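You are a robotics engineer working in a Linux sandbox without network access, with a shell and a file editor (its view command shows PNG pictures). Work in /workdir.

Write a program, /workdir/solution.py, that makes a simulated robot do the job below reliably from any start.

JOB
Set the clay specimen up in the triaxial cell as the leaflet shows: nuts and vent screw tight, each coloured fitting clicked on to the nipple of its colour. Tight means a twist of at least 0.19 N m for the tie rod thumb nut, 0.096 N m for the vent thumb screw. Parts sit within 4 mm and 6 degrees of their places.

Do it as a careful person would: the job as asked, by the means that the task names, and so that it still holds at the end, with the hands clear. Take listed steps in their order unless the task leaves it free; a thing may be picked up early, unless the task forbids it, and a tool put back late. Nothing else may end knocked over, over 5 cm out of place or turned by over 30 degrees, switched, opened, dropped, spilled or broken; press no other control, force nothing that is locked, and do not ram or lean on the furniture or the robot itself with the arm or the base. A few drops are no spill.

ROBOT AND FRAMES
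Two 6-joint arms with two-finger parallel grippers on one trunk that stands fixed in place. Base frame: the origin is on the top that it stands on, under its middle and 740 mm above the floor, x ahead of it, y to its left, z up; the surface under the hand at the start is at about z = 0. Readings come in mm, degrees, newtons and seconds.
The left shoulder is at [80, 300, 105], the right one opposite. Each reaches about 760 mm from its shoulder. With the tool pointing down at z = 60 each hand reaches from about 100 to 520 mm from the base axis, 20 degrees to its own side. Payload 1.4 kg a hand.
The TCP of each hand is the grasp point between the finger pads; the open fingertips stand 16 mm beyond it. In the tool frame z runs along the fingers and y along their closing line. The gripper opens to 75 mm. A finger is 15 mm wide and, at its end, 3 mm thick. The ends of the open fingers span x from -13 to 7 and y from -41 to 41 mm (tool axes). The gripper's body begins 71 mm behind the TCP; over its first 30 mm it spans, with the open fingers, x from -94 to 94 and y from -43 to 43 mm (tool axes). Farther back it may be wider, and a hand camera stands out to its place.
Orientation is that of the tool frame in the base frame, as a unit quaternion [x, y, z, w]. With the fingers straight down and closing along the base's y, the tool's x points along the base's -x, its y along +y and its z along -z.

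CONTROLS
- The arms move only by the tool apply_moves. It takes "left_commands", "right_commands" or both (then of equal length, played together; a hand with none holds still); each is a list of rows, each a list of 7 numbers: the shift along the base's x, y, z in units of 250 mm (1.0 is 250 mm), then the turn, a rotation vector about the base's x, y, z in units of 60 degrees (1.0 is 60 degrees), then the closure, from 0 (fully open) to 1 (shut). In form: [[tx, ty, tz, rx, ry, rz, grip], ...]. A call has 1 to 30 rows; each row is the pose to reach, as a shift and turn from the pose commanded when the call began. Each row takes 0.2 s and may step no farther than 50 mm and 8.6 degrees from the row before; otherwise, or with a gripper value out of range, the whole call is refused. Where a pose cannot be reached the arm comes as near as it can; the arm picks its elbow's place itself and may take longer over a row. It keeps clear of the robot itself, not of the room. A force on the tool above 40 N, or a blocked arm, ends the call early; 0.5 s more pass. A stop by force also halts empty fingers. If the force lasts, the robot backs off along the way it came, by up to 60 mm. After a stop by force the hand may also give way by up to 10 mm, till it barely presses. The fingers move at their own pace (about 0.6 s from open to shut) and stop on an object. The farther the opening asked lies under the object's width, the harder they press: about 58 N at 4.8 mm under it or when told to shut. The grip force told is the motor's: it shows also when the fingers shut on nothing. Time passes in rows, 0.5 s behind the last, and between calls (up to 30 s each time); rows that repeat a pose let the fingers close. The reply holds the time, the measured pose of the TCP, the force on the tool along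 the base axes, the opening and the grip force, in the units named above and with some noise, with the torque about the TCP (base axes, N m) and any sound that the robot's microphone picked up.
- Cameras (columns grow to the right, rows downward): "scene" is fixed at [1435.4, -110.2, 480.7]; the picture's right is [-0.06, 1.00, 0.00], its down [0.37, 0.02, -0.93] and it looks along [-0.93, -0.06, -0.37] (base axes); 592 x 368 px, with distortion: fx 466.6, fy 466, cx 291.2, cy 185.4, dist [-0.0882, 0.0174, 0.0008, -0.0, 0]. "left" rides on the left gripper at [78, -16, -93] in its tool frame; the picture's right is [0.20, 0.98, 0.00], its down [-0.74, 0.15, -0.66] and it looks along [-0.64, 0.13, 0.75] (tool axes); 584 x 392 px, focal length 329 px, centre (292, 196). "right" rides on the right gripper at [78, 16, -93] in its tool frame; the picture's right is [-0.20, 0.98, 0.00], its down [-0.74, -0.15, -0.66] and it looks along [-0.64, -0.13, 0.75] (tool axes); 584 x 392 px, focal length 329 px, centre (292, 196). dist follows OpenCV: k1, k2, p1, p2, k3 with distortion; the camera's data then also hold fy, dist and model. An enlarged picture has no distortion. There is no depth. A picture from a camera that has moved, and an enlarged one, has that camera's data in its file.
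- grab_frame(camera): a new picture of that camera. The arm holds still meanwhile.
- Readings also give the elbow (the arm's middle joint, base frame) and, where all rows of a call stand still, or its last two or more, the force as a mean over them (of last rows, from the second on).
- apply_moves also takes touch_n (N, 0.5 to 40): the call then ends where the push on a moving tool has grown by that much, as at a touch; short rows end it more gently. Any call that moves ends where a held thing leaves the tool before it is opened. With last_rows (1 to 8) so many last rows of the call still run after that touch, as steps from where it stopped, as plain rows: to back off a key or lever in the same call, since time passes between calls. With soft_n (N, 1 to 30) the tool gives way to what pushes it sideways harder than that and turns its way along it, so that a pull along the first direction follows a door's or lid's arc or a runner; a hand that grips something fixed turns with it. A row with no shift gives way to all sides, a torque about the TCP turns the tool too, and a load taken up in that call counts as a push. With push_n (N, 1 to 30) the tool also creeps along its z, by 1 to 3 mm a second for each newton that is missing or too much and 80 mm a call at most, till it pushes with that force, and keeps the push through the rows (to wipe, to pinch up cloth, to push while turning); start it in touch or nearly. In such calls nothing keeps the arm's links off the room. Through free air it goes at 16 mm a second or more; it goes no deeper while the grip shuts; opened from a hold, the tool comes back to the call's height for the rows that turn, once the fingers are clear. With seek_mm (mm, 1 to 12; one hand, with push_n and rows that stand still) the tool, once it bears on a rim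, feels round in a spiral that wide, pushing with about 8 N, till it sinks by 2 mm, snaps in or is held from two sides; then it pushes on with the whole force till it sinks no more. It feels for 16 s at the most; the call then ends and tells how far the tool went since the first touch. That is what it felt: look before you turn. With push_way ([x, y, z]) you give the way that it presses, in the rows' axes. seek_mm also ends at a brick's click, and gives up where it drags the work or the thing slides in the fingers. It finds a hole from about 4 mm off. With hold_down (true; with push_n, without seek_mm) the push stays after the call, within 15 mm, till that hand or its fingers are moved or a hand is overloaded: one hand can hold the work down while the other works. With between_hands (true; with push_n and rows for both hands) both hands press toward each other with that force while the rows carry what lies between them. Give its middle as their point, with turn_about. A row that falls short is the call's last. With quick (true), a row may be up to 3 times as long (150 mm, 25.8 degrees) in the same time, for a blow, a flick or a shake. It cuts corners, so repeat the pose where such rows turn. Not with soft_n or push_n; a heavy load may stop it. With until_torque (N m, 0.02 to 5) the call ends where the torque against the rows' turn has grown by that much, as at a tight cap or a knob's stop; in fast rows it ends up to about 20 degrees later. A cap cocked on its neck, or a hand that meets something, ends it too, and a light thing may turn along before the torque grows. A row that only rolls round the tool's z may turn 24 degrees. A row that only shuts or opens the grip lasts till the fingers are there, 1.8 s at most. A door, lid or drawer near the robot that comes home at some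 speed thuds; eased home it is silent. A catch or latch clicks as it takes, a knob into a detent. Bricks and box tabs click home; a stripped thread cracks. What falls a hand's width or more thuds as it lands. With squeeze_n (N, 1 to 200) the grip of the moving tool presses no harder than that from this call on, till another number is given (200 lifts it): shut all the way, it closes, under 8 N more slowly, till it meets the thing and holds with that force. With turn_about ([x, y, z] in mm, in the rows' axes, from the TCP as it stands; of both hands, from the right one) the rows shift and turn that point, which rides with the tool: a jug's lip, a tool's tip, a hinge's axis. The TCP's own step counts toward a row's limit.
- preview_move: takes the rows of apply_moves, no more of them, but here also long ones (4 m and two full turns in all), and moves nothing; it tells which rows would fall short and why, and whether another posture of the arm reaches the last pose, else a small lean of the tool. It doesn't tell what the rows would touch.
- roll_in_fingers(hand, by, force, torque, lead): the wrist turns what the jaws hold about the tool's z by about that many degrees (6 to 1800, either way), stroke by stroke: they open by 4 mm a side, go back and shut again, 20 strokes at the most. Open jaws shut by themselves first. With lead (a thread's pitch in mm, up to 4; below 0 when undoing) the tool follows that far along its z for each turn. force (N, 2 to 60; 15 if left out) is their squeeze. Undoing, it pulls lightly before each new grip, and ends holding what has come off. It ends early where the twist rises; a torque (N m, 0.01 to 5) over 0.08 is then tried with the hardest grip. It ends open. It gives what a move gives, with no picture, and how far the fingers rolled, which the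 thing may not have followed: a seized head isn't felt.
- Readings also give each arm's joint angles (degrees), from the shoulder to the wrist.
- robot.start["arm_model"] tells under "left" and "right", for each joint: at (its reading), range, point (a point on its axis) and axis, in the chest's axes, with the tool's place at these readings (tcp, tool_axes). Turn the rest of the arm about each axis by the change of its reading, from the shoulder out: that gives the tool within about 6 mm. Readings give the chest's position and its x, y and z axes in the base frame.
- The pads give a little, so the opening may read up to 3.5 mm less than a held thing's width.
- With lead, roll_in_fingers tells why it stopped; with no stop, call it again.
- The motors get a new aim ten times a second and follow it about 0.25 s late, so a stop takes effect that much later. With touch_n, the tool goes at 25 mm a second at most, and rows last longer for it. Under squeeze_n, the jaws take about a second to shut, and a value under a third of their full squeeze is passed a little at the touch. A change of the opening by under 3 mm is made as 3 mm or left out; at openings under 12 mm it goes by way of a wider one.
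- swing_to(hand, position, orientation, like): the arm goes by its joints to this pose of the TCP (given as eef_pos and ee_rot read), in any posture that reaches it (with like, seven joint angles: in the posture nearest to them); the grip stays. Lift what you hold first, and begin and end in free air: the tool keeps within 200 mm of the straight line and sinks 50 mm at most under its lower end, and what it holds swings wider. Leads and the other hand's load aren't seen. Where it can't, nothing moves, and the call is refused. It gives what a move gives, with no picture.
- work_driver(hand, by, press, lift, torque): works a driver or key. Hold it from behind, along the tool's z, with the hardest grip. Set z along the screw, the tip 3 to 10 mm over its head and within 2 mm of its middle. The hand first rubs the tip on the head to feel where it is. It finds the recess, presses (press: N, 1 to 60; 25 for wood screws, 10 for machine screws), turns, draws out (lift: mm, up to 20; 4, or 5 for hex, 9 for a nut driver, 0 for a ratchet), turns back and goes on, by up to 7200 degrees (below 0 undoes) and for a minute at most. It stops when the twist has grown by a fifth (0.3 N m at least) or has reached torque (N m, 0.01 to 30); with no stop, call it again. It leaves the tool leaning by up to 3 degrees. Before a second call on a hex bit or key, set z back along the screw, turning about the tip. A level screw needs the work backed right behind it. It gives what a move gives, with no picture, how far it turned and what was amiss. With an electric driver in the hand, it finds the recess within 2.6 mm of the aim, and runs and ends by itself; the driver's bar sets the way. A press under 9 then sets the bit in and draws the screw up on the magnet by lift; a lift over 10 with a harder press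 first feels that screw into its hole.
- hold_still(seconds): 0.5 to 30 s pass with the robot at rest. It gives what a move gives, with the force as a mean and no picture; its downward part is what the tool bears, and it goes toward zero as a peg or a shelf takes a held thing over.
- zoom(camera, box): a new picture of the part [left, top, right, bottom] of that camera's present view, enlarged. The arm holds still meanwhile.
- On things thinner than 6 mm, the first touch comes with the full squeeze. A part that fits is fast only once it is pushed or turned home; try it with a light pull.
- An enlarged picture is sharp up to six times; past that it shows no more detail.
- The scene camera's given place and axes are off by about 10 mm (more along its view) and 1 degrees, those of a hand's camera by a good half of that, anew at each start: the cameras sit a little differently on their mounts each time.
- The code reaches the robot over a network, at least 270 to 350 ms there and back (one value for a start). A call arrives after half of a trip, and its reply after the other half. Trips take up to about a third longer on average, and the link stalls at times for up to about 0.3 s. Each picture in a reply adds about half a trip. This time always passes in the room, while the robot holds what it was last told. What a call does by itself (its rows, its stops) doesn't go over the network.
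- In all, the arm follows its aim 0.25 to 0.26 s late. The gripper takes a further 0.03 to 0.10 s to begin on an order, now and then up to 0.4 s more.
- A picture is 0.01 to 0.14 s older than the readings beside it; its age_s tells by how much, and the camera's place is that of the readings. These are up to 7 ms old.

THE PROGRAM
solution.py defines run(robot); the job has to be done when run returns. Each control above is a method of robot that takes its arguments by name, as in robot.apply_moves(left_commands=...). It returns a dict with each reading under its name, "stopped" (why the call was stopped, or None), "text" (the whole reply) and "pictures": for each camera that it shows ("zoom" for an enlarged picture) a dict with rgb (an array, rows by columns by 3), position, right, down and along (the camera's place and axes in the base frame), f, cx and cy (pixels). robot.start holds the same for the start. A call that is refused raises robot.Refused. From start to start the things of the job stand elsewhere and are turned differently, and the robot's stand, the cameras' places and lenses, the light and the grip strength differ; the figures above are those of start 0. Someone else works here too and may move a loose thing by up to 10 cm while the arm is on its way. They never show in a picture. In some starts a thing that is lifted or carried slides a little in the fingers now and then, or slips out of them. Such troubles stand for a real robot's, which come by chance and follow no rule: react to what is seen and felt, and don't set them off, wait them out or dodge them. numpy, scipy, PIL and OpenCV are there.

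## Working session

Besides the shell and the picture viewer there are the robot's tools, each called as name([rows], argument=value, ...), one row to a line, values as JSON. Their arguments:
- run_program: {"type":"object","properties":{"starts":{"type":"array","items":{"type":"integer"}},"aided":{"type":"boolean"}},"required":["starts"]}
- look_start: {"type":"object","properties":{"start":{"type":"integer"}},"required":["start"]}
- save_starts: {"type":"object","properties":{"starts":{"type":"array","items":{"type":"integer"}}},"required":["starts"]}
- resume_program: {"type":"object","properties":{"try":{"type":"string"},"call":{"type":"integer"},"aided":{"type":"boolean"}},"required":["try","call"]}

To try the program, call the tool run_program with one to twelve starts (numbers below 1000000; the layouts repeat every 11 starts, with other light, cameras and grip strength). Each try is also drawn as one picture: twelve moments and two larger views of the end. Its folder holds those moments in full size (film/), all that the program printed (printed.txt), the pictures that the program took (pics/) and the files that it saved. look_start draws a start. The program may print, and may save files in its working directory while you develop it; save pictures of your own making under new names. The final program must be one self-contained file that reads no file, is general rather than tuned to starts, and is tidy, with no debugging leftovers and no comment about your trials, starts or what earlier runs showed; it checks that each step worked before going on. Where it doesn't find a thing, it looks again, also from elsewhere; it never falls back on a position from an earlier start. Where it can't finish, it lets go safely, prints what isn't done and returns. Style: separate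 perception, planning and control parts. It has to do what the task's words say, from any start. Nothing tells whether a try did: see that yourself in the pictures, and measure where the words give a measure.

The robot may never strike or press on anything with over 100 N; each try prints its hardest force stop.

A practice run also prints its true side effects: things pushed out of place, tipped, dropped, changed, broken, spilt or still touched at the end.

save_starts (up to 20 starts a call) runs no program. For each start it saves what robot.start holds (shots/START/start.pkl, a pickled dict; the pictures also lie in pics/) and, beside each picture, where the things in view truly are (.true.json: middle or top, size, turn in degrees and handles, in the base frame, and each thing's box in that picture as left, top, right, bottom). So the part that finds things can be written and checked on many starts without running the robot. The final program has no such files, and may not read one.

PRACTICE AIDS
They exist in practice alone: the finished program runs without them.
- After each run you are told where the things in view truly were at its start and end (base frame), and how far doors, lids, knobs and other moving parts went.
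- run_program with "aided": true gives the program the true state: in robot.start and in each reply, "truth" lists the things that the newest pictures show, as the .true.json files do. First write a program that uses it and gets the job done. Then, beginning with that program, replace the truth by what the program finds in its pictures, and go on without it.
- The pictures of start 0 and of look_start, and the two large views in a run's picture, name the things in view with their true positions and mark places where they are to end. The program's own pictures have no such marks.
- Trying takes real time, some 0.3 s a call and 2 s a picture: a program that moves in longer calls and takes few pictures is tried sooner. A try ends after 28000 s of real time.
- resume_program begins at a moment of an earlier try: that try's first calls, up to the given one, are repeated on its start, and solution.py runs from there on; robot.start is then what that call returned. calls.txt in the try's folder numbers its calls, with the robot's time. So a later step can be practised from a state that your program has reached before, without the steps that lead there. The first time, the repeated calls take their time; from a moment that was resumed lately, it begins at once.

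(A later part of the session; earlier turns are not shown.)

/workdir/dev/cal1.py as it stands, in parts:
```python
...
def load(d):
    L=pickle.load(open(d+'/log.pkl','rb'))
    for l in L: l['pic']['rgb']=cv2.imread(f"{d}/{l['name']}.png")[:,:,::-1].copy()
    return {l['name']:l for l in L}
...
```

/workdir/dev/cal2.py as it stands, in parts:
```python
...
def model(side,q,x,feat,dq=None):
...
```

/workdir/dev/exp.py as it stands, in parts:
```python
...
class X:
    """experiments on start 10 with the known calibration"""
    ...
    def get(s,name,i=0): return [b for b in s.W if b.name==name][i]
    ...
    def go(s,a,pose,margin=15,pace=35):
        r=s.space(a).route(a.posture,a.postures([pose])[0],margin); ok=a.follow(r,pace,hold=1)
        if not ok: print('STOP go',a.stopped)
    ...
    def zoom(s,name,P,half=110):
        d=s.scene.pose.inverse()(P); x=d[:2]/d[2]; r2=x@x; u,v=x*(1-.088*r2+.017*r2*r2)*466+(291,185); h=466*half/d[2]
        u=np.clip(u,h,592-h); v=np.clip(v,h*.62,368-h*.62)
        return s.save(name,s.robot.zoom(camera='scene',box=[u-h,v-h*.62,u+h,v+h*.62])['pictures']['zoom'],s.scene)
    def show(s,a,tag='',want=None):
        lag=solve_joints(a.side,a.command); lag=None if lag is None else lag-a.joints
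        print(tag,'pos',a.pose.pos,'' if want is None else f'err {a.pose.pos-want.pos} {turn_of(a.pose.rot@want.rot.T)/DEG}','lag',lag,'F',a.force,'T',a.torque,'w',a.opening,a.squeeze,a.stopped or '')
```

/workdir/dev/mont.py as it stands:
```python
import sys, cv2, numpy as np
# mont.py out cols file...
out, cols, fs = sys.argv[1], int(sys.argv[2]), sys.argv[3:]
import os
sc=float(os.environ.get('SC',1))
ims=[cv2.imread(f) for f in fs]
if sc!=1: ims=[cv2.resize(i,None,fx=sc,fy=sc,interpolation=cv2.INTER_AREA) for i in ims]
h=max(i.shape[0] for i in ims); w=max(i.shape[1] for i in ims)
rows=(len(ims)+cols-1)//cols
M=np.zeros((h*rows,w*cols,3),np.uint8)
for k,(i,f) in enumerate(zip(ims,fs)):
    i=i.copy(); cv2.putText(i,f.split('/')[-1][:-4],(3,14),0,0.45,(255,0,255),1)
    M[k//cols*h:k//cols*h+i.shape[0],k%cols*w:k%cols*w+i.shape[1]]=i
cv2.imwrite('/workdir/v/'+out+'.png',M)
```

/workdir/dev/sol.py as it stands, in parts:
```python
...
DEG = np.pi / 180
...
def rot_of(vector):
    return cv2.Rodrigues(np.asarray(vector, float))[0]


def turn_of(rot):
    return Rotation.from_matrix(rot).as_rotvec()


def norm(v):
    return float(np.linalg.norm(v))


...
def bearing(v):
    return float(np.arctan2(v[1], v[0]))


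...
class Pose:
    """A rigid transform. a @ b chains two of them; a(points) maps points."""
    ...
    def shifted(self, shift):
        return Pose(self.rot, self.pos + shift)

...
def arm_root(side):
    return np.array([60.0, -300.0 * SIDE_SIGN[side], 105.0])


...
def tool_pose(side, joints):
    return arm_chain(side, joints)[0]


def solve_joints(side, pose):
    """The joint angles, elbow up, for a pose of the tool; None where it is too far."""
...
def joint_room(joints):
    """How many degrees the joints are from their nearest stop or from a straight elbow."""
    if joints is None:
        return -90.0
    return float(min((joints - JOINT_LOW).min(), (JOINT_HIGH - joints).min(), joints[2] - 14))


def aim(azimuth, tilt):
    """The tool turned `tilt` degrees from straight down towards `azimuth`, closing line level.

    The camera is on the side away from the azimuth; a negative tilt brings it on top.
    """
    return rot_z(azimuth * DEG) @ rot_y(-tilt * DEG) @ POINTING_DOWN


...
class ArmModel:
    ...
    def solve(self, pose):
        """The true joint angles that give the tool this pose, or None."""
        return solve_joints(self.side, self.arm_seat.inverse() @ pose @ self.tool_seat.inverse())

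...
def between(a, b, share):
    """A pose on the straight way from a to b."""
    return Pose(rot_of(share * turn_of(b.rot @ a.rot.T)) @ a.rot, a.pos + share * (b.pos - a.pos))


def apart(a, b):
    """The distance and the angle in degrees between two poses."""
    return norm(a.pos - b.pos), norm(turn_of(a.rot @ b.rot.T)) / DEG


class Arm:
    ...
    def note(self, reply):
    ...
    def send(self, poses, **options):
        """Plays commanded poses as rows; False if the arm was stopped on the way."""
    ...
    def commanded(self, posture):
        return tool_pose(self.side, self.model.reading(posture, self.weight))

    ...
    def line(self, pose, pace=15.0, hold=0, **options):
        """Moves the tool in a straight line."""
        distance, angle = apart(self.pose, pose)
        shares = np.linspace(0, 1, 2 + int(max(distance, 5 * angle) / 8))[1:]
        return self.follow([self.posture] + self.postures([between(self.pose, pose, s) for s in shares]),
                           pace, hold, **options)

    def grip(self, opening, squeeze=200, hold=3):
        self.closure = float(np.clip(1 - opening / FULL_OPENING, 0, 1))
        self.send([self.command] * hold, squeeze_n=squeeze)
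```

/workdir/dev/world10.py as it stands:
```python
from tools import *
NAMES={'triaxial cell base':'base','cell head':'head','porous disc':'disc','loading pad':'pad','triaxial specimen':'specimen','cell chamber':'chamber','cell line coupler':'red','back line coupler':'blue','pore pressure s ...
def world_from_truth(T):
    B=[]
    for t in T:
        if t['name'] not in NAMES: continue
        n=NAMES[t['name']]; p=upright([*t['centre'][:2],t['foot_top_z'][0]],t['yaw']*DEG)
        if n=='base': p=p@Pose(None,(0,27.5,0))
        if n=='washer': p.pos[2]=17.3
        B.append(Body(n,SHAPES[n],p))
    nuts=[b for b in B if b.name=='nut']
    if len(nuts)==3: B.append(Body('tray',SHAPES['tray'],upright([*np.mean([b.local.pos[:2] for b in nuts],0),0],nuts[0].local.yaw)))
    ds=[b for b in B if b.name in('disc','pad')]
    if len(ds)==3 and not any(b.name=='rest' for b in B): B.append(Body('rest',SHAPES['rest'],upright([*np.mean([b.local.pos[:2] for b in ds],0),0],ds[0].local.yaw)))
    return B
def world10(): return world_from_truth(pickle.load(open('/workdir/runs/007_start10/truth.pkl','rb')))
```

```bash
cd /workdir; cat > solution.py <<'E'
import sys; sys.path.insert(0,'/workdir/dev')
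from exp import *
def tip(az,tilt,p): return Pose(aim(az,tilt),p)@Pose(None,(0,0,-15))
def poke(x,a,name,p0,p1,tilt,az=None):
    az=bearing(p0-arm_root(a.side))/DEG if az is None else az
    T=tip(az,tilt,p0); x.go(a,T.shifted([-15,0,30])); x.show(a,name+' hover',T.shifted([-15,0,30]))
    a.line(T,8,hold=2); x.show(a,name+' down',T); x.zoom(name+'0',p0)
    T=tip(az,tilt,p1); a.line(T,4,hold=2,touch_n=20); x.show(a,name+' push',T); x.zoom(name+'1',p0); print(a.text)
    a.line(tip(az,tilt,p0),8); a.line(tip(az,tilt,p0).shifted([-15,0,30]))
def run(robot):
    x=X(robot); a=x.R; a.grip(0); x.L.grip(0)
    r=x.get('rest').pose
    poke(x,a,'rest',r([80,50,5]),r([80,20,5]),48)
    b=x.get('base').pose
    poke(x,x.L,'base',b([100,-60,14]),b([65,-60,14]),20)
    t=x.get('tray').pose
    poke(x,x.L,'tray',t([40,-120,5]),t([40,-90,5]),0)
E
```

```text
(no output)
```

run_program(starts=[10])

```text
start 10: the program ran to its end; ended at 59 s after 23 calls; force stops 0; side effects: none; picture: runs/010_start10/film.png
truly, at the start (base frame, mm): triaxial cell base middle [409.0, -94.0, 99.0], turned 145.0 degrees; porous disc middle [815.0, -264.0, 20.0], turned 128.0 degrees; porous disc middle [772.0, -209.0, 20.0], turned 128.0 degrees; triaxial specimen middle [648.0, -73.0, 38.0], turned 166.0 degrees; loading pad middle [729.0, -154.0, 24.0], turned 128.0 degrees; cell chamber middle [545.0, -268.0, 71.0], turned 119.0 degrees; cell head middle [668.0, -375.0, 18.0], turned 141.0 degrees; loading ram middle [123.0, 129.0, 53.0], turned 121.0 degrees; tie rod thumb nut middle [217.0, -26.0, 16.0], turned 121.0 degrees; tie rod thumb nut middle [186.0, 25.0, 16.0], turned 121.0 degrees; tie rod thumb nut middle [155.0, 76.0, 16.0], turned 121.0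 degrees; vent thumb screw middle [183.0, 166.0, 35.0], turned 121.0 degrees; cell line coupler middle [400.0, 222.0, 17.0], turned 120.0 degrees; back line coupler middle [493.0, 89.0, 17.0], turned 119.0 degrees; pore pressure sensor middle [453.0, 174.0, 25.0], turned 161.0 degrees; leaflet middle [466.0, -519.0, 133.0], turned 124.0 degrees
truly, at the end (base frame, mm): triaxial cell base middle [409.0, -95.0, 99.0], turned 145.0 degrees; porous disc middle [815.0, -264.0, 20.0], turned 128.0 degrees; porous disc middle [772.0, -209.0, 20.0], turned 128.0 degrees; triaxial specimen middle [648.0, -73.0, 38.0], turned 166.0 degrees; loading pad middle [729.0, -154.0, 24.0], turned 128.0 degrees; cell chamber middle [603.0, -200.0, 71.0], turned 118.0 degrees; cell head middle [668.0, -375.0, 18.0], turned 141.0 degrees; tie rod washer middle [267.0, 4.0, 19.0], turned 119.0 degrees; tie rod washer middle [238.0, 56.0, 19.0], turned 119.0 degrees; tie rod thumb nut middle [206.0, -31.0, 16.0], turned 119.0 degrees; tie rod thumb nut middle [177.0, 22.0, 16.0], turned 119.0 degrees; tie rod thumb nut middle [147.0, 74.0, 16.0], turned 119.0 degrees; vent thumb screw middle [178.0, 162.0, 35.0], turned 119.0 degrees; cell line coupler middle [400.0, 222.0, 17.0], turned 120.0 degrees; back line coupler middle [493.0, 89.0, 17.0], turned 119.0 degrees; pore pressure sensor middle [453.0, 174.0, 25.0], turned 161.0 degrees
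1] w 0.0 40.4 stopped in row 10 (left hand): the force on the tool changed by as much as was asked; the commanded pose now lies on the row's line, as far along as the tool got
clock: 43.0
left_eef_pos: [336.5, 5.4, 46.4]
left_ee_rot: [0.376, 0.917, -0.054, 0.122]
left_ft_force: [0.7, -0.2, 1.5]
left_ft_torque: [0.02, 0.04, -0.01]
left_gripper_width: 0.0
left_gripper_force: 40.4
left_joint angles: [46.7, 26.1, 0.0, 89.7, 48.9, 90.1, 2.0]
left_elbow: [153.0, 201.1, 342.1]
right_eef_pos: [708.7, -158.6, 178.6]
right_ee_rot: [-0.074, 0.837, 0.098, 0.533]
right_ft_force: [0.8, -0.1, 0.4]
right_ft_torque: [-0.03, 0.0, -0.02]
right_gripper_width: 0.0
right_gripper_force: 39.4
right_joint angles: [11.1, 47.1, 0.0, 49.1, 18.2, 86.0, 3.6]
right_elbow: [269.9, -259.2, 284.9]
left joints allow a turn about the tool's z of: [120.0, -120.0]
chest position: [0.2, -0.1, 104.9]
chest axes: [[1.0, 0.0, 0.0], [0.0, 1.0, 0.0], [0.0, 0.0, 1.0]]
stops so far: 5
stopped in row 10 (left hand): the force on the tool changed by as much as was asked; the commanded pose now lies on the row's line, as far along as the tool got
tray hover pos [255.91 116.45  49.72] err [ 2.65 -4.64 -0.28] [-0.22 -0.92 -0.12] lag [-0.42 -0.3   0.48  0.68 -0.44 -0.44] F [ 1.1 -1.4 -0.4] T [ 0.02 -0.03  0.03] w 0.0 41.0 
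tray down pos [268.98 117.02  22.01] err [ 0.72 -4.07  2.01] [-0.43 -0.98 -0.12] lag [-0.51  0.43  0.12  0.48 -0.3  -0.52] F [-1.47  0.68  0.93] T [0.1  0.   0.01] w 0.0 40.3 
tray push pos [249.1  103.53  20.78] err [ 6.55 -2.11  0.78] [-0.35 -1.81  0.11] lag [-0.09  0.25  0.21  1.11 -1.11 -0.09] F [ 2.83 -0.73  1.39] T [-0.04  0.01  0.  ] w 0.0 40.9 
clock: 55.1
left_eef_pos: [245.9, 97.6, 23.2]
left_ee_rot: [0.323, 0.946, -0.004, 0.022]
left_ft_force: [1.8, -0.2, 0.4]
left_mean force: [2.83, -0.73, 1.39]
left_ft_torque: [-0.04, 0.01, 0.0]
left_gripper_width: 0.0
left_gripper_force: 40.9
left_joint angles: [46.5, 12.0, 0.0, 114.6, 50.8, 90.8, 8.8]
left_elbow: [111.9, 245.9, 363.1]
right_eef_pos: [708.5, -158.7, 178.5]
right_ee_rot: [-0.074, 0.837, 0.098, 0.533]
right_ft_force: [1.0, 0.4, -0.1]
right_mean force: [0.07, 0.12, -0.04]
right_ft_torque: [0.02, 0.0, 0.01]
right_gripper_width: 0.0
right_gripper_force: 39.3
right_joint angles: [11.1, 47.1, 0.0, 49.1, 18.2, 86.0, 3.6]
right_elbow: [269.9, -259.2, 284.9]
left joints allow a turn about the tool's z of: [130.0, -110.0]
chest position: [0.2, -0.1, 104.9]
chest axes: [[1.0, 0.0, 0.0], [0.0, 1.0, 0.0], [0.0, 0.0, 1.0]]
stops so far: 5
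```

```bash
cd /workdir; grep -E '^(rest|base|tray|STOP)' runs/010_start10/printed.txt | cut -c1-260; cat runs/010_start10/calls.txt | cut -c1-150; python3 dev/mont.py a 3 runs/010_start10/{rest,base,tray}{0,1}.png
```

```text
STOP go stopped in row 15 (right hand): the arm was blocked (hand on something outside); the commanded pose is now the measured one
rest hover pos [ 680.27 -157.14  188.61] err [ 22.86  21.76 143.57] [  9.15 -16.39   0.02] lag [0. 0. 0. 0. 0. 0.] F [ 0.7 -0.6  1.7] T [0.03 0.16 0.03] w 0.0 39.4 stopped in row 15 (right hand): the arm was blocked (hand on something outside); the commanded p
rest down pos [ 714.1  -158.15  207.62] err [ 41.69  20.76 192.58] [  9.78 -25.7   -0.35] lag [0. 0. 0. 0. 0. 0.] F [-1.26  0.22 25.38] T [-0.05 -0.05  0.02] w 0.0 39.3 stopped in row 24 (right hand): the arm was blocked (hand on something outside); the comman
rest push pos [ 720.66 -157.4   207.57] err [ 24.61   3.03 192.53] [  8.39 -23.94  -0.4 ] lag [0. 0. 0. 0. 0. 0.] F [9.3 1.7 4.2] T [ 0.    0.24 -0.11] w 0.0 38.9 stopped in row 30 (right hand): the arm was blocked (hand on something outside); the commanded po
base hover pos [337.1    4.55  58.32] err [ 9.29 10.58  0.23] [ 0.92 -0.15  2.4 ] lag [ 1.51 -0.14  0.33 -0.78 -0.98 -0.47] F [ 4.  -0.1  2.5] T [-0.25  0.13  0.17] w 0.0 41.2 
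base down pos [342.11   1.5   38.05] err [-0.69  7.53  9.95] [ 0.72 -0.23  0.87] lag [ 0.51  1.51  0.18 -2.08 -0.76 -0.22] F [-2.41  4.74  4.01] T [-0.44 -0.12  0.09] w 0.0 41.1 
base push pos [338.31  10.45  42.23] err [-33.03  36.74  14.13] [ 4.76  3.39 -0.43] lag [0. 0. 0. 0. 0. 0.] F [ 0.7 -0.2  1.5] T [ 0.02  0.04 -0.01] w 0.0 40.4 stopped in row 10 (left hand): the force on the tool changed by as much as was asked; the commanded 
tray hover pos [255.91 116.45  49.72] err [ 2.65 -4.64 -0.28] [-0.22 -0.92 -0.12] lag [-0.42 -0.3   0.48  0.68 -0.44 -0.44] F [ 1.1 -1.4 -0.4] T [ 0.02 -0.03  0.03] w 0.0 41.0 
tray down pos [268.98 117.02  22.01] err [ 0.72 -4.07  2.01] [-0.43 -0.98 -0.12] lag [-0.51  0.43  0.12  0.48 -0.3  -0.52] F [-1.47  0.68  0.93] T [0.1  0.   0.01] w 0.0 40.3 
tray push pos [249.1  103.53  20.78] err [ 6.55 -2.11  0.78] [-0.35 -1.81  0.11] lag [-0.09  0.25  0.21  1.11 -1.11 -0.09] F [ 2.83 -0.73  1.39] T [-0.04  0.01  0.  ] w 0.0 40.9 
1 1.8 s apply_moves
2 3.8 s apply_moves
3 8.4 s apply_moves
4 14.6 s apply_moves
5 15.0 s zoom
6 22.6 s apply_moves
7 23.1 s zoom
8 29.8 s apply_moves
9 33.7 s apply_moves
10 37.0 s apply_moves
11 39.5 s apply_moves
12 39.9 s zoom
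13 43.0 s apply_moves
14 43.5 s zoom
15 45.5 s apply_moves
16 47.0 s apply_moves
17 49.2 s apply_moves
18 51.5 s apply_moves
19 51.8 s zoom
20 55.1 s apply_moves
21 55.5 s zoom
22 57.7 s apply_moves
23 59.2 s apply_moves
```

View /workdir/v/a.png

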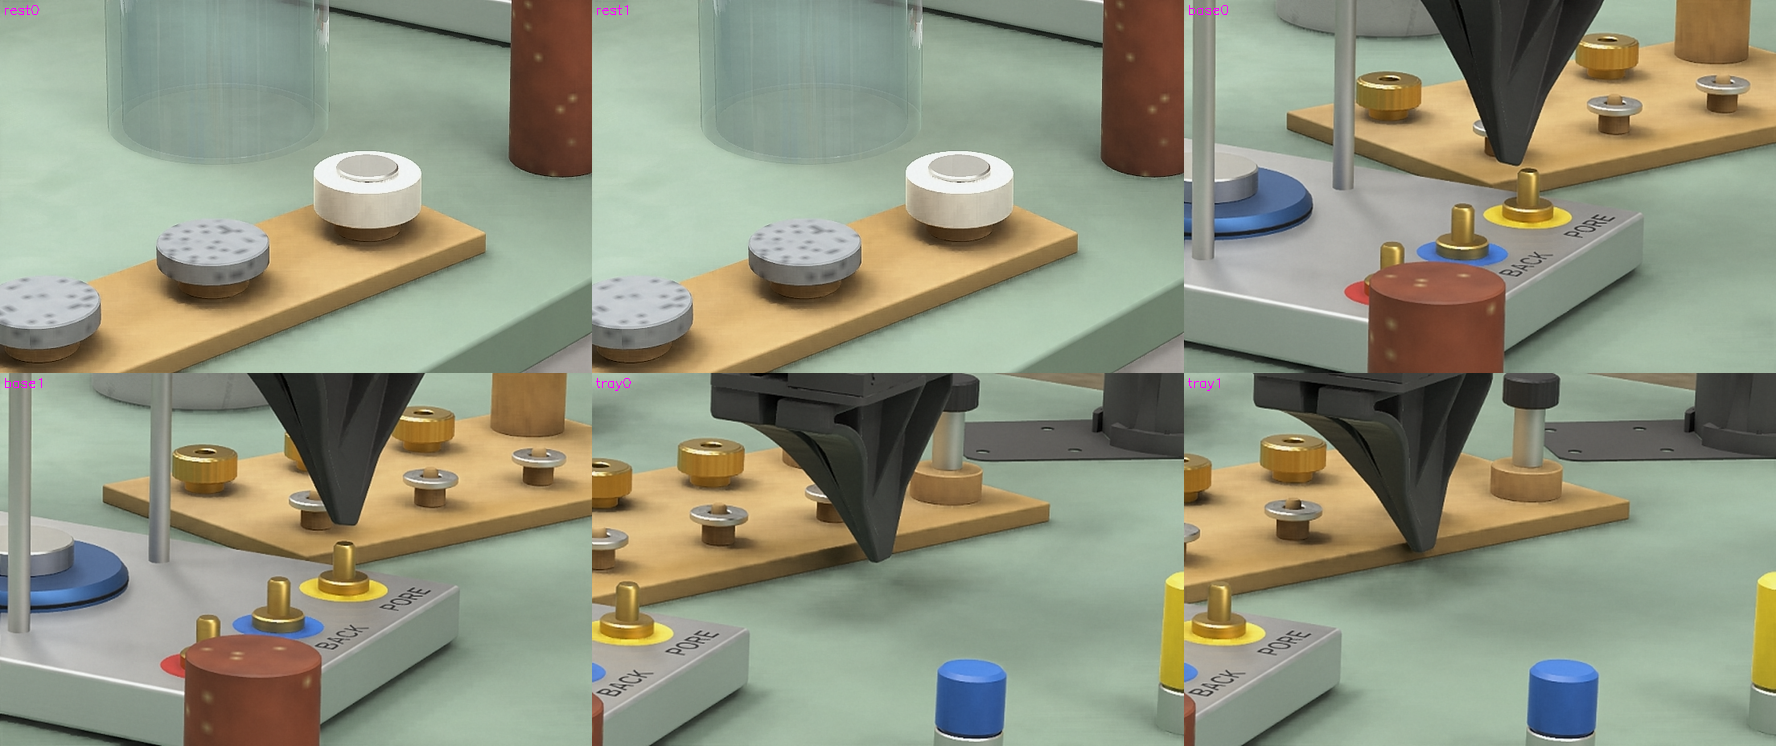

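```bash
cd /workdir
cat > solution.py <<'E'
import sys; sys.path.insert(0,'/workdir/dev')
from exp import *
def run(robot):
    x=X(robot); rng=np.random.default_rng(1); out=[]
    for a,T in ((x.R,Pose(aim(20,35),(450,-170,290))),(x.L,Pose(aim(-20,15),(420,170,120)))):
        print('start',a.read.pos)
        P=a.commanded(a.model.solve(T))
        a.note(robot.swing_to(hand=a.side,position=P.pos.tolist(),orientation=Rotation.from_matrix(P.rot).as_quat().tolist())); print(a.text[-300:])
        a.command=P; q0=solve_joints(a.side,P); q=q0.copy()
        x.show(a,'swung')
        for i in range(70):
            s=[.15,.4,1,2.][rng.integers(4)]
            q=q+rng.normal(0,s,6)*(rng.random(6)<.8)-(q-q0)*.15*(s>.5)
            n=[1,3,3,6][rng.integers(4)]
            T=tool_pose(a.side,q); m=1+int(max(apart(T,a.command)[0]/15,apart(T,a.command)[1]/3))
            a.send([between(a.command,T,(k+1)/m) for k in range(m)]+[T]*(n-1)); j1=a.joints.copy()
            j2=None
            if i%5==0: a.note(robot.hold_still(seconds=2)); j2=a.joints.copy()
            out.append(dict(side=a.side,cmd=q.copy(),q=j1,q2=j2,n=n,m=m,F=a.force,T=a.torque,stopped=a.stopped))
    pickle.dump(out,open('lag.pkl','wb'))
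E
```

```text
(no output)
```

run_program(starts=[10])

```text
start 10: the program crashed; ended at 0 s after 1 calls; force stops 0; side effects: none; picture: runs/011_start10/film.png
truly, at the start (base frame, mm): triaxial cell base middle [409.0, -94.0, 99.0], turned 145.0 degrees; porous disc middle [815.0, -264.0, 20.0], turned 128.0 degrees; porous disc middle [772.0, -209.0, 20.0], turned 128.0 degrees; triaxial specimen middle [648.0, -73.0, 38.0], turned 166.0 degrees; loading pad middle [729.0, -154.0, 24.0], turned 128.0 degrees; cell chamber middle [545.0, -268.0, 71.0], turned 119.0 degrees; cell head middle [668.0, -375.0, 18.0], turned 141.0 degrees; loading ram middle [123.0, 129.0, 53.0], turned 121.0 degrees; tie rod thumb nut middle [217.0, -26.0, 16.0], turned 121.0 degrees; tie rod thumb nut middle [186.0, 25.0, 16.0], turned 121.0 degrees; tie rod thumb nut middle [155.0, 76.0, 16.0], turned 121.0 degrees; vent thumb screw middle [183.0, 166.0, 35.0], turned 121.0 degrees; cell line coupler middle [400.0, 222.0, 17.0], turned 120.0 degrees; back line coupler middle [493.0, 89.0, 17.0], turned 119.0 degrees; pore pressure sensor middle [453.0, 174.0, 25.0], turned 161.0 degrees; leaflet middle [466.0, -519.0, 133.0], turned 124.0 degrees
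truly, at the end (base frame, mm): triaxial cell base middle [409.0, -94.0, 99.0], turned 145.0 degrees; porous disc middle [815.0, -264.0, 20.0], turned 128.0 degrees; porous disc middle [772.0, -209.0, 20.0], turned 128.0 degrees; triaxial specimen middle [648.0, -73.0, 38.0], turned 166.0 degrees; loading pad middle [729.0, -154.0, 24.0], turned 128.0 degrees; cell chamber middle [545.0, -268.0, 71.0], turned 119.0 degrees; cell head middle [668.0, -375.0, 18.0], turned 141.0 degrees; loading ram middle [123.0, 129.0, 53.0], turned 121.0 degrees; tie rod thumb nut middle [217.0, -26.0, 16.0], turned 121.0 degrees; tie rod thumb nut middle [186.0, 25.0, 16.0], turned 121.0 degrees; tie rod thumb nut middle [155.0, 76.0, 16.0], turned 121.0 degrees; vent thumb screw middle [183.0, 166.0, 35.0], turned 121.0 degrees; cell line coupler middle [400.0, 222.0, 17.0], turned 120.0 degrees; back line coupler middle [493.0, 89.0, 17.0], turned 119.0 degrees; pore pressure sensor middle [453.0, 174.0, 25.0], turned 161.0 degrees; leaflet middle [466.0, -519.0, 133.0], turned 124.0 degrees
start [ 399.1 -296.7  126.8]
Traceback (most recent call last):
  File "solution.py", line 8, in run
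    a.note(robot.swing_to(hand=a.side,position=P.pos.tolist(),orientation=Rotation.from_matrix(P.rot).as_quat().tolist())); print(a.text[-300:])
           ~~~~~~~~~~~~~~^^^^^^^^^^^^^^^^^^^^^^^^^^^^^^^^^^^^^^^^^^^^^^^^^^^^^^^^^^^^^^^^^^^^^^^^^^^^^^^^^^^^^^^^^^^^^^^^
Refused: it found no way there; nothing moved
```

```bash
cd /workdir; python3 - <<'E'
s=open('solution.py').read()
i=s.index("        P=a.commanded"); j=s.index("        x.show(a,'swung')")
s=s[:i]+"        x.go(a,T); q0=solve_joints(a.side,a.command); q=q0.copy()\n"+s[j:]
open('solution.py','w').write(s)
E
```

```text
(no output)
```

run_program(starts=[10])

```text
start 10: the program crashed; ended at 0 s after 0 calls; force stops 0; side effects: none; picture: runs/012_start10/film.png
truly, at the start (base frame, mm): triaxial cell base middle [409.0, -94.0, 99.0], turned 145.0 degrees; porous disc middle [815.0, -264.0, 20.0], turned 128.0 degrees; porous disc middle [772.0, -209.0, 20.0], turned 128.0 degrees; triaxial specimen middle [648.0, -73.0, 38.0], turned 166.0 degrees; loading pad middle [729.0, -154.0, 24.0], turned 128.0 degrees; cell chamber middle [545.0, -268.0, 71.0], turned 119.0 degrees; cell head middle [668.0, -375.0, 18.0], turned 141.0 degrees; loading ram middle [123.0, 129.0, 53.0], turned 121.0 degrees; tie rod thumb nut middle [217.0, -26.0, 16.0], turned 121.0 degrees; tie rod thumb nut middle [186.0, 25.0, 16.0], turned 121.0 degrees; tie rod thumb nut middle [155.0, 76.0, 16.0], turned 121.0 degrees; vent thumb screw middle [183.0, 166.0, 35.0], turned 121.0 degrees; cell line coupler middle [400.0, 222.0, 17.0], turned 120.0 degrees; back line coupler middle [493.0, 89.0, 17.0], turned 119.0 degrees; pore pressure sensor middle [453.0, 174.0, 25.0], turned 161.0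 degrees; leaflet middle [466.0, -519.0, 133.0], turned 124.0 degrees
truly, at the end (base frame, mm): triaxial cell base middle [409.0, -94.0, 99.0], turned 145.0 degrees; porous disc middle [815.0, -264.0, 20.0], turned 128.0 degrees; porous disc middle [772.0, -209.0, 20.0], turned 128.0 degrees; triaxial specimen middle [648.0, -73.0, 38.0], turned 166.0 degrees; loading pad middle [729.0, -154.0, 24.0], turned 128.0 degrees; cell chamber middle [545.0, -268.0, 71.0], turned 119.0 degrees; cell head middle [668.0, -375.0, 18.0], turned 141.0 degrees; loading ram middle [123.0, 129.0, 53.0], turned 121.0 degrees; tie rod thumb nut middle [217.0, -26.0, 16.0], turned 121.0 degrees; tie rod thumb nut middle [186.0, 25.0, 16.0], turned 121.0 degrees; tie rod thumb nut middle [155.0, 76.0, 16.0], turned 121.0 degrees; vent thumb screw middle [183.0, 166.0, 35.0], turned 121.0 degrees; cell line coupler middle [400.0, 222.0, 17.0], turned 120.0 degrees; back line coupler middle [493.0, 89.0, 17.0], turned 119.0 degrees; pore pressure sensor middle [453.0, 174.0, 25.0], turned 161.0 degrees; leaflet middle [466.0, -519.0, 133.0], turned 124.0 degrees
start [ 399.1 -296.7  126.8]
Traceback (most recent call last):
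  File "solution.py", line 7, in run
    x.go(a,T); q0=solve_joints(a.side,a.command); q=q0.copy()
    ~~~~^^^^^
  File "/workdir/dev/exp.py", line 24, in go
    r=s.space(a).route(a.posture,a.postures([pose])[0],margin); ok=a.follow(r,pace,hold=1)
                                 ~~~~~~~~~~^^^^^^^^
  File "/workdir/dev/sol.py", line 931, in postures
    raise Trouble(f'the {self.side} arm does not reach that far')
sol.Trouble: the right arm does not reach that far
```

```bash
cd /workdir/dev; cat > lagplot.py <<'E'
from tools import *
import glob
D=pickle.load(open(glob.glob('/workdir/runs/012_*')[0]+'/lag.pkl','rb'))
im=np.full((6*170,1600,3),255,np.uint8)
for si,side in enumerate(('right','left')):
    A=[d for d in D if d['side']==side]; c=np.array([d['cmd'] for d in A]); q=np.array([d['q'] for d in A]); lag=c-q; dq=np.diff(q,axis=0)
    for j in range(6):
        x0=si*800+400; y0=j*170+85
        cv2.line(im,(x0-380,y0),(x0+380,y0),(200,200,200)); cv2.line(im,(x0,y0-80),(x0,y0+80),(200,200,200))
        for k in(-.5,.5): cv2.line(im,(x0-380,int(y0-k*70)),(x0+380,int(y0-k*70)),(230,230,200))
        for i in range(1,len(A)):
            cv2.circle(im,(int(x0+np.clip(dq[i-1,j]*120,-380,380)),int(y0-lag[i,j]*70)),3,{1:(0,0,255),3:(0,150,0),6:(255,0,0)}[A[i]['n']],-1)
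    print(side,'creep',np.array([d['q2']-d['q'] for d in A if d['q2'] is not None]))
cv2.imwrite('/workdir/v/a.png',im)
E
python3 lagplot.py; head -5 ../runs/012*/printed.txt
```

```text
start [ 399.1 -296.7  126.8]
Traceback (most recent call last):
  File "/workdir/dev/lagplot.py", line 3, in <module>
    D=pickle.load(open(glob.glob('/workdir/runs/012_*')[0]+'/lag.pkl','rb'))
                  ~~~~^^^^^^^^^^^^^^^^^^^^^^^^^^^^^^^^^^^^^^^^^^^^^^^^^^^^^
FileNotFoundError: [Errno 2] No such file or directory: '/workdir/runs/012_start10/lag.pkl'
```

View /workdir/v/a.png

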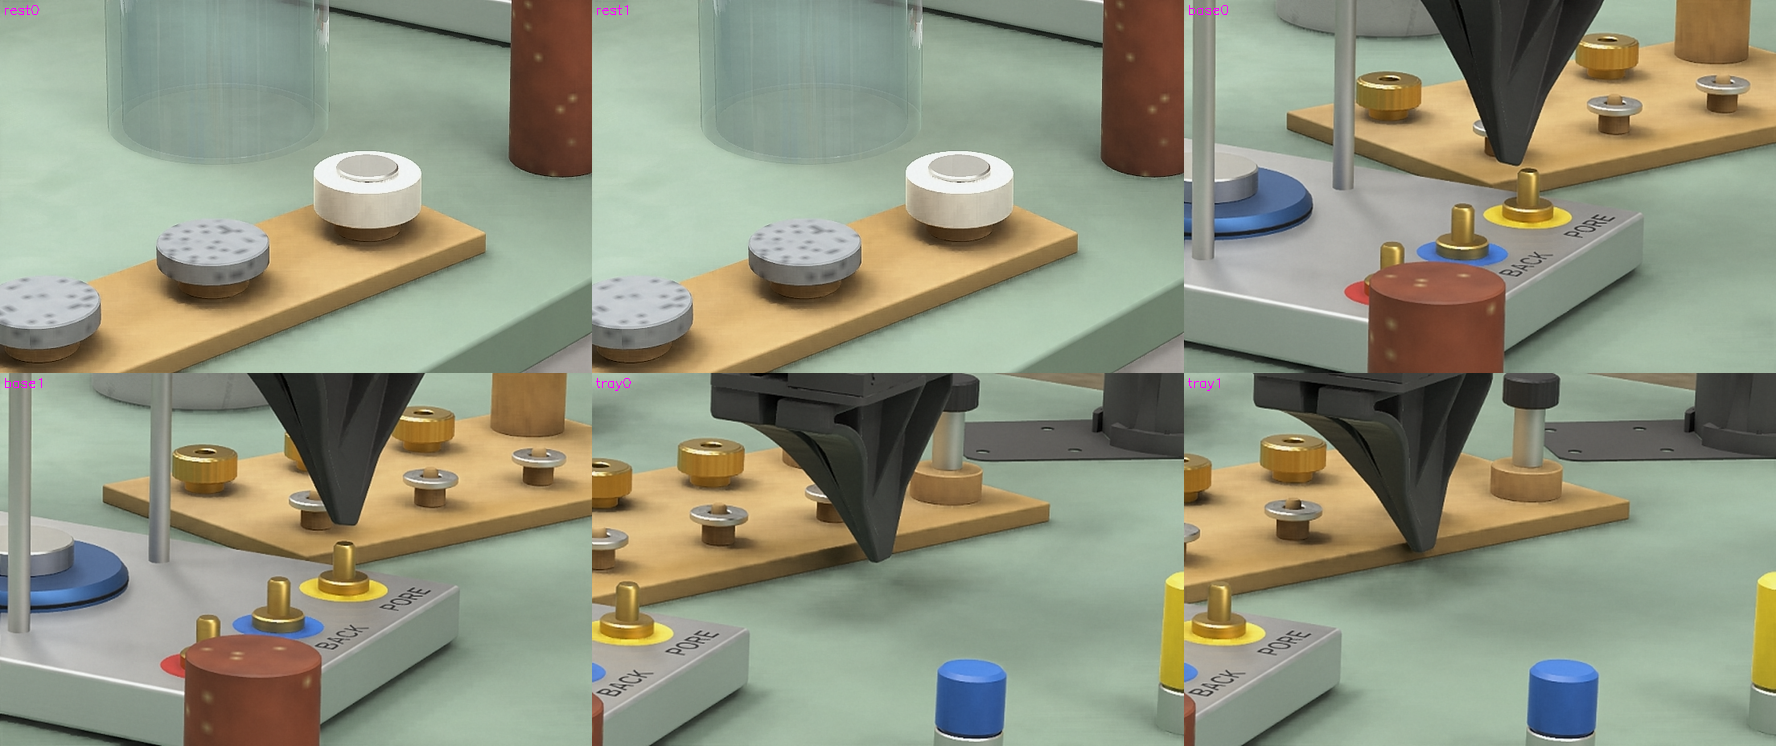

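```bash
cd /workdir/dev; cat >> exp.py <<'E'
class Dry:
    """kinematic stand-in for the robot"""
    class Refused(Exception): pass
    def __init__(s,st=10):
        s.start=pickle.load(open(f'/workdir/shots/{st}/start.pkl','rb')); s.r=dict(s.start); s.rows=0; s.calls=0
    def apply_moves(s,**k):
        s.calls+=1
        for side in('left','right'):
            rows=k.get(side+'_commands')
            if not rows: continue
            R=np.array(rows); s.rows+=len(R); assert len(R)<=30
            prev=np.zeros(7)
            for r in R:
                assert norm(r[:3]-prev[:3])*250<=50*(3 if k.get('quick') else 1),'step'; assert norm(turn_of(rot_of(r[3:6]*60*DEG)@rot_of(prev[3:6]*60*DEG).T))/DEG<=8.6*(3 if k.get('quick') else 1),'turn'; prev=r
            s.r[side+'_eef_pos']=np.array(s.r[side+'_eef_pos'])+R[-1,:3]*250
            s.r[side+'_ee_rot']=(Rotation.from_rotvec(R[-1,3:6]*60*DEG)*Rotation.from_quat(s.r[side+'_ee_rot'])).as_quat()
            s.r[side+'_gripper_width']=75*(1-R[-1,6])
            q=solve_joints(side,Pose(Rotation.from_quat(s.r[side+'_ee_rot']).as_matrix(),s.r[side+'_eef_pos']))
            if q is not None: s.r[side+'_joint angles']=np.insert(q,2,0)
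        return dict(s.r,stopped=None,text='')
    def hold_still(s,**k): return dict(s.r,stopped=None,text='')
    def grab_frame(s,camera): return s.start
    def zoom(s,camera,box): return dict(pictures=dict(zoom=s.start['pictures'][camera]))
E
cat > dry.py <<'E'
import os,runpy,sys; os.makedirs('/tmp/dry',exist_ok=True); os.chdir('/tmp/dry'); sys.path.insert(0,'/workdir/dev')
from exp import Dry
r=Dry(); runpy.run_path('/workdir/solution.py')['run'](r); print('calls',r.calls,'rows',r.rows)
E
cat > reach.py <<'E'
from tools import *
print('z \\ r',*[f'{r:8d}' for r in range(200,760,50)])
for z in (15,50,100,140,180,210,240,280,340,400):
    out=[]
    for r in range(200,760,50):
        ok=[t for t in range(-30,100) if joint_room(solve_joints('right',Pose(aim(0,t),(60+r,-300,z))))>3]
        out.append(f'{ok[0]:4d}..{ok[-1]:2d}' if ok else ' '*8)
    print(f'{z:5d}',*out)
E
python3 reach.py; cd ..; sed -i 's/aim(20,35),(450,-170,290)/aim(20,50),(450,-170,290)/' solution.py; python3 dev/dry.py | tail -3
```

```text
z \ r      200      250      300      350      400      450      500      550      600      650      700      750
   15  -30..50  -30..55  -27..64  -19..78  -11..80   -2..84    8..88   20..92   31..98   42..99   55..99   72..99
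   50  -30..61  -28..63  -21..69  -14..83   -7..85    1..88   11..91   22..96   33..99   45..99   57..99   74..99
  100  -20..69  -16..75  -11..79   -6..89    0..93    7..94   16..97   27..99   38..99   49..99   61..99   77..99
  140   -8..74   -6..85   -3..87    1..97    7..99   13..99   21..99   32..99   42..99   52..99   64..99   80..99
  180    5..80    4..95    6..96    9..99   13..99   19..99   27..99   37..99   47..99   57..99   69..99   85..99
  210   13..85   12..99   12..99   15..99   18..99   24..99   32..99   41..99   50..99   61..99   72..99   88..99
  240   21..91   19..99   19..99   20..99   24..99   29..99   37..99   45..99   55..99   64..99   76..99   93..99
  280   31..99   28..99   27..99   28..99   31..99   36..99   43..99   52..99   60..99   70..99   82..99         
  340   44..99   40..99   39..99   40..99   43..99   48..99   55..99   62..99   70..99   80..99   92..99         
  400   55..99   52..99   51..99   52..99   55..99   60..99   66..99   73..99   81..99   91..99                  
start [397.3 296.6 127.7]
swung pos [420.23 170.85 119.87]  lag [ 0. -0.  0. -0.  0.  0.] F [0.2 0.1 0.1] T [-0.02  0.02  0.03] w 75.0 0.1 
calls 142 rows 518
```

run_program(starts=[10])

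```text
start 10: the program ran to its end; ended at 313 s after 170 calls; force stops 0; side effects: none; picture: runs/013_start10/film.png
truly, at the start (base frame, mm): triaxial cell base middle [409.0, -94.0, 99.0], turned 145.0 degrees; porous disc middle [815.0, -264.0, 20.0], turned 128.0 degrees; porous disc middle [772.0, -209.0, 20.0], turned 128.0 degrees; triaxial specimen middle [648.0, -73.0, 38.0], turned 166.0 degrees; loading pad middle [729.0, -154.0, 24.0], turned 128.0 degrees; cell chamber middle [545.0, -268.0, 71.0], turned 119.0 degrees; cell head middle [668.0, -375.0, 18.0], turned 141.0 degrees; loading ram middle [123.0, 129.0, 53.0], turned 121.0 degrees; tie rod thumb nut middle [217.0, -26.0, 16.0], turned 121.0 degrees; tie rod thumb nut middle [186.0, 25.0, 16.0], turned 121.0 degrees; tie rod thumb nut middle [155.0, 76.0, 16.0], turned 121.0 degrees; vent thumb screw middle [183.0, 166.0, 35.0], turned 121.0 degrees; cell line coupler middle [400.0, 222.0, 17.0], turned 120.0 degrees; back line coupler middle [493.0, 89.0, 17.0], turned 119.0 degrees; pore pressure sensor middle [453.0, 174.0, 25.0], turned 161.0 degrees; leaflet middle [466.0, -519.0, 133.0], turned 124.0 degrees
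truly, at the end (base frame, mm): triaxial cell base middle [409.0, -94.0, 99.0], turned 145.0 degrees; porous disc middle [815.0, -264.0, 20.0], turned 128.0 degrees; porous disc middle [772.0, -209.0, 20.0], turned 128.0 degrees; triaxial specimen middle [648.0, -73.0, 38.0], turned 166.0 degrees; loading pad middle [729.0, -154.0, 24.0], turned 128.0 degrees; cell chamber middle [545.0, -268.0, 71.0], turned 119.0 degrees; cell head middle [668.0, -375.0, 18.0], turned 141.0 degrees; loading ram middle [123.0, 129.0, 53.0], turned 121.0 degrees; tie rod thumb nut middle [217.0, -26.0, 16.0], turned 121.0 degrees; tie rod thumb nut middle [186.0, 25.0, 16.0], turned 121.0 degrees; tie rod thumb nut middle [155.0, 76.0, 16.0], turned 121.0 degrees; vent thumb screw middle [183.0, 166.0, 35.0], turned 121.0 degrees; cell line coupler middle [400.0, 222.0, 17.0], turned 120.0 degrees; back line coupler middle [493.0, 89.0, 17.0], turned 119.0 degrees; pore pressure sensor middle [453.0, 174.0, 25.0], turned 161.0 degrees; fittings rack middle [200.0, 69.0, 19.0], turned 121.0 degrees
start [ 399.1 -296.7  126.8]
swung pos [ 451.13 -172.48  285.98]  lag [ 0.2  -0.81  0.61 -0.9  -0.11 -0.17] F [ 0.  -0.8 -1.1] T [ 0.   -0.03  0.  ] w 75.0 0.0 
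start [397.3 296.6 127.7]
swung pos [420.29 170.64 118.96]  lag [ 0.06 -0.41  0.37 -0.35  0.28  0.04] F [ 4.7 -1.5  1.1] T [-0.06 -0.07 -0.03] w 75.0 0.1
```

```bash
cd /workdir/dev; sed -i 's/012_/013_/' lagplot.py; python3 lagplot.py; head -5 ../runs/013*/printed.txt
```

```text
right creep [[ 0.02 -0.13  0.19 -0.2   0.02 -0.  ]
 [ 0.06 -0.1   0.14 -0.14  0.16  0.01]
 [-0.04 -0.06  0.08 -0.07 -0.15 -0.  ]
 [-0.01 -0.04  0.07 -0.03 -0.01 -0.01]
 [-0.01 -0.02  0.03 -0.02  0.03  0.1 ]
 [ 0.01  0.04 -0.07  0.03  0.01  0.01]
 [-0.02 -0.01  0.04 -0.02 -0.01 -0.01]
 [ 0.03  0.17 -0.21  0.14 -0.1   0.06]
 [ 0.02  0.01 -0.01  0.    0.01  0.01]
 [ 0.02  0.01 -0.01 -0.    0.01  0.01]
 [-0.    0.03 -0.06  0.03 -0.   -0.  ]
 [-0.02  0.    0.02 -0.02 -0.02 -0.01]
 [ 0.    0.01 -0.04  0.03  0.    0.  ]
 [ 0.   -0.04  0.07 -0.03  0.    0.  ]]
left creep [[ 0.01  0.01 -0.04  0.03  0.    0.01]
 [-0.02  0.1  -0.15  0.16 -0.03 -0.02]
 [-0.01 -0.01  0.01 -0.   -0.   -0.01]
 [-0.    0.02 -0.05  0.03 -0.   -0.  ]
 [-0.    0.02 -0.05  0.03 -0.   -0.  ]
 [ 0.03 -0.21  0.37 -0.17  0.03  0.26]
 [ 0.01  0.03 -0.04  0.01  0.    0.01]
 [ 0.   -0.    0.02 -0.02  0.    0.  ]
 [ 0.01  0.01 -0.04  0.03  0.    0.01]
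 [-0.04 -0.11  0.12 -0.12  0.02  0.07]
 [-0.01 -0.03  0.06 -0.03 -0.   -0.01]
 [ 0.14  0.11 -0.22  0.11  0.03  0.02]
 [ 0.03 -0.01  0.01  0.02  0.13  0.13]
 [ 0.   -0.09  0.09 -0.11  0.02  0.  ]]
start [ 399.1 -296.7  126.8]
swung pos [ 451.13 -172.48  285.98]  lag [ 0.2  -0.81  0.61 -0.9  -0.11 -0.17] F [ 0.  -0.8 -1.1] T [ 0.   -0.03  0.  ] w 75.0 0.0 
start [397.3 296.6 127.7]
swung pos [420.29 170.64 118.96]  lag [ 0.06 -0.41  0.37 -0.35  0.28  0.04] F [ 4.7 -1.5  1.1] T [-0.06 -0.07 -0.03] w 75.0 0.1 
```

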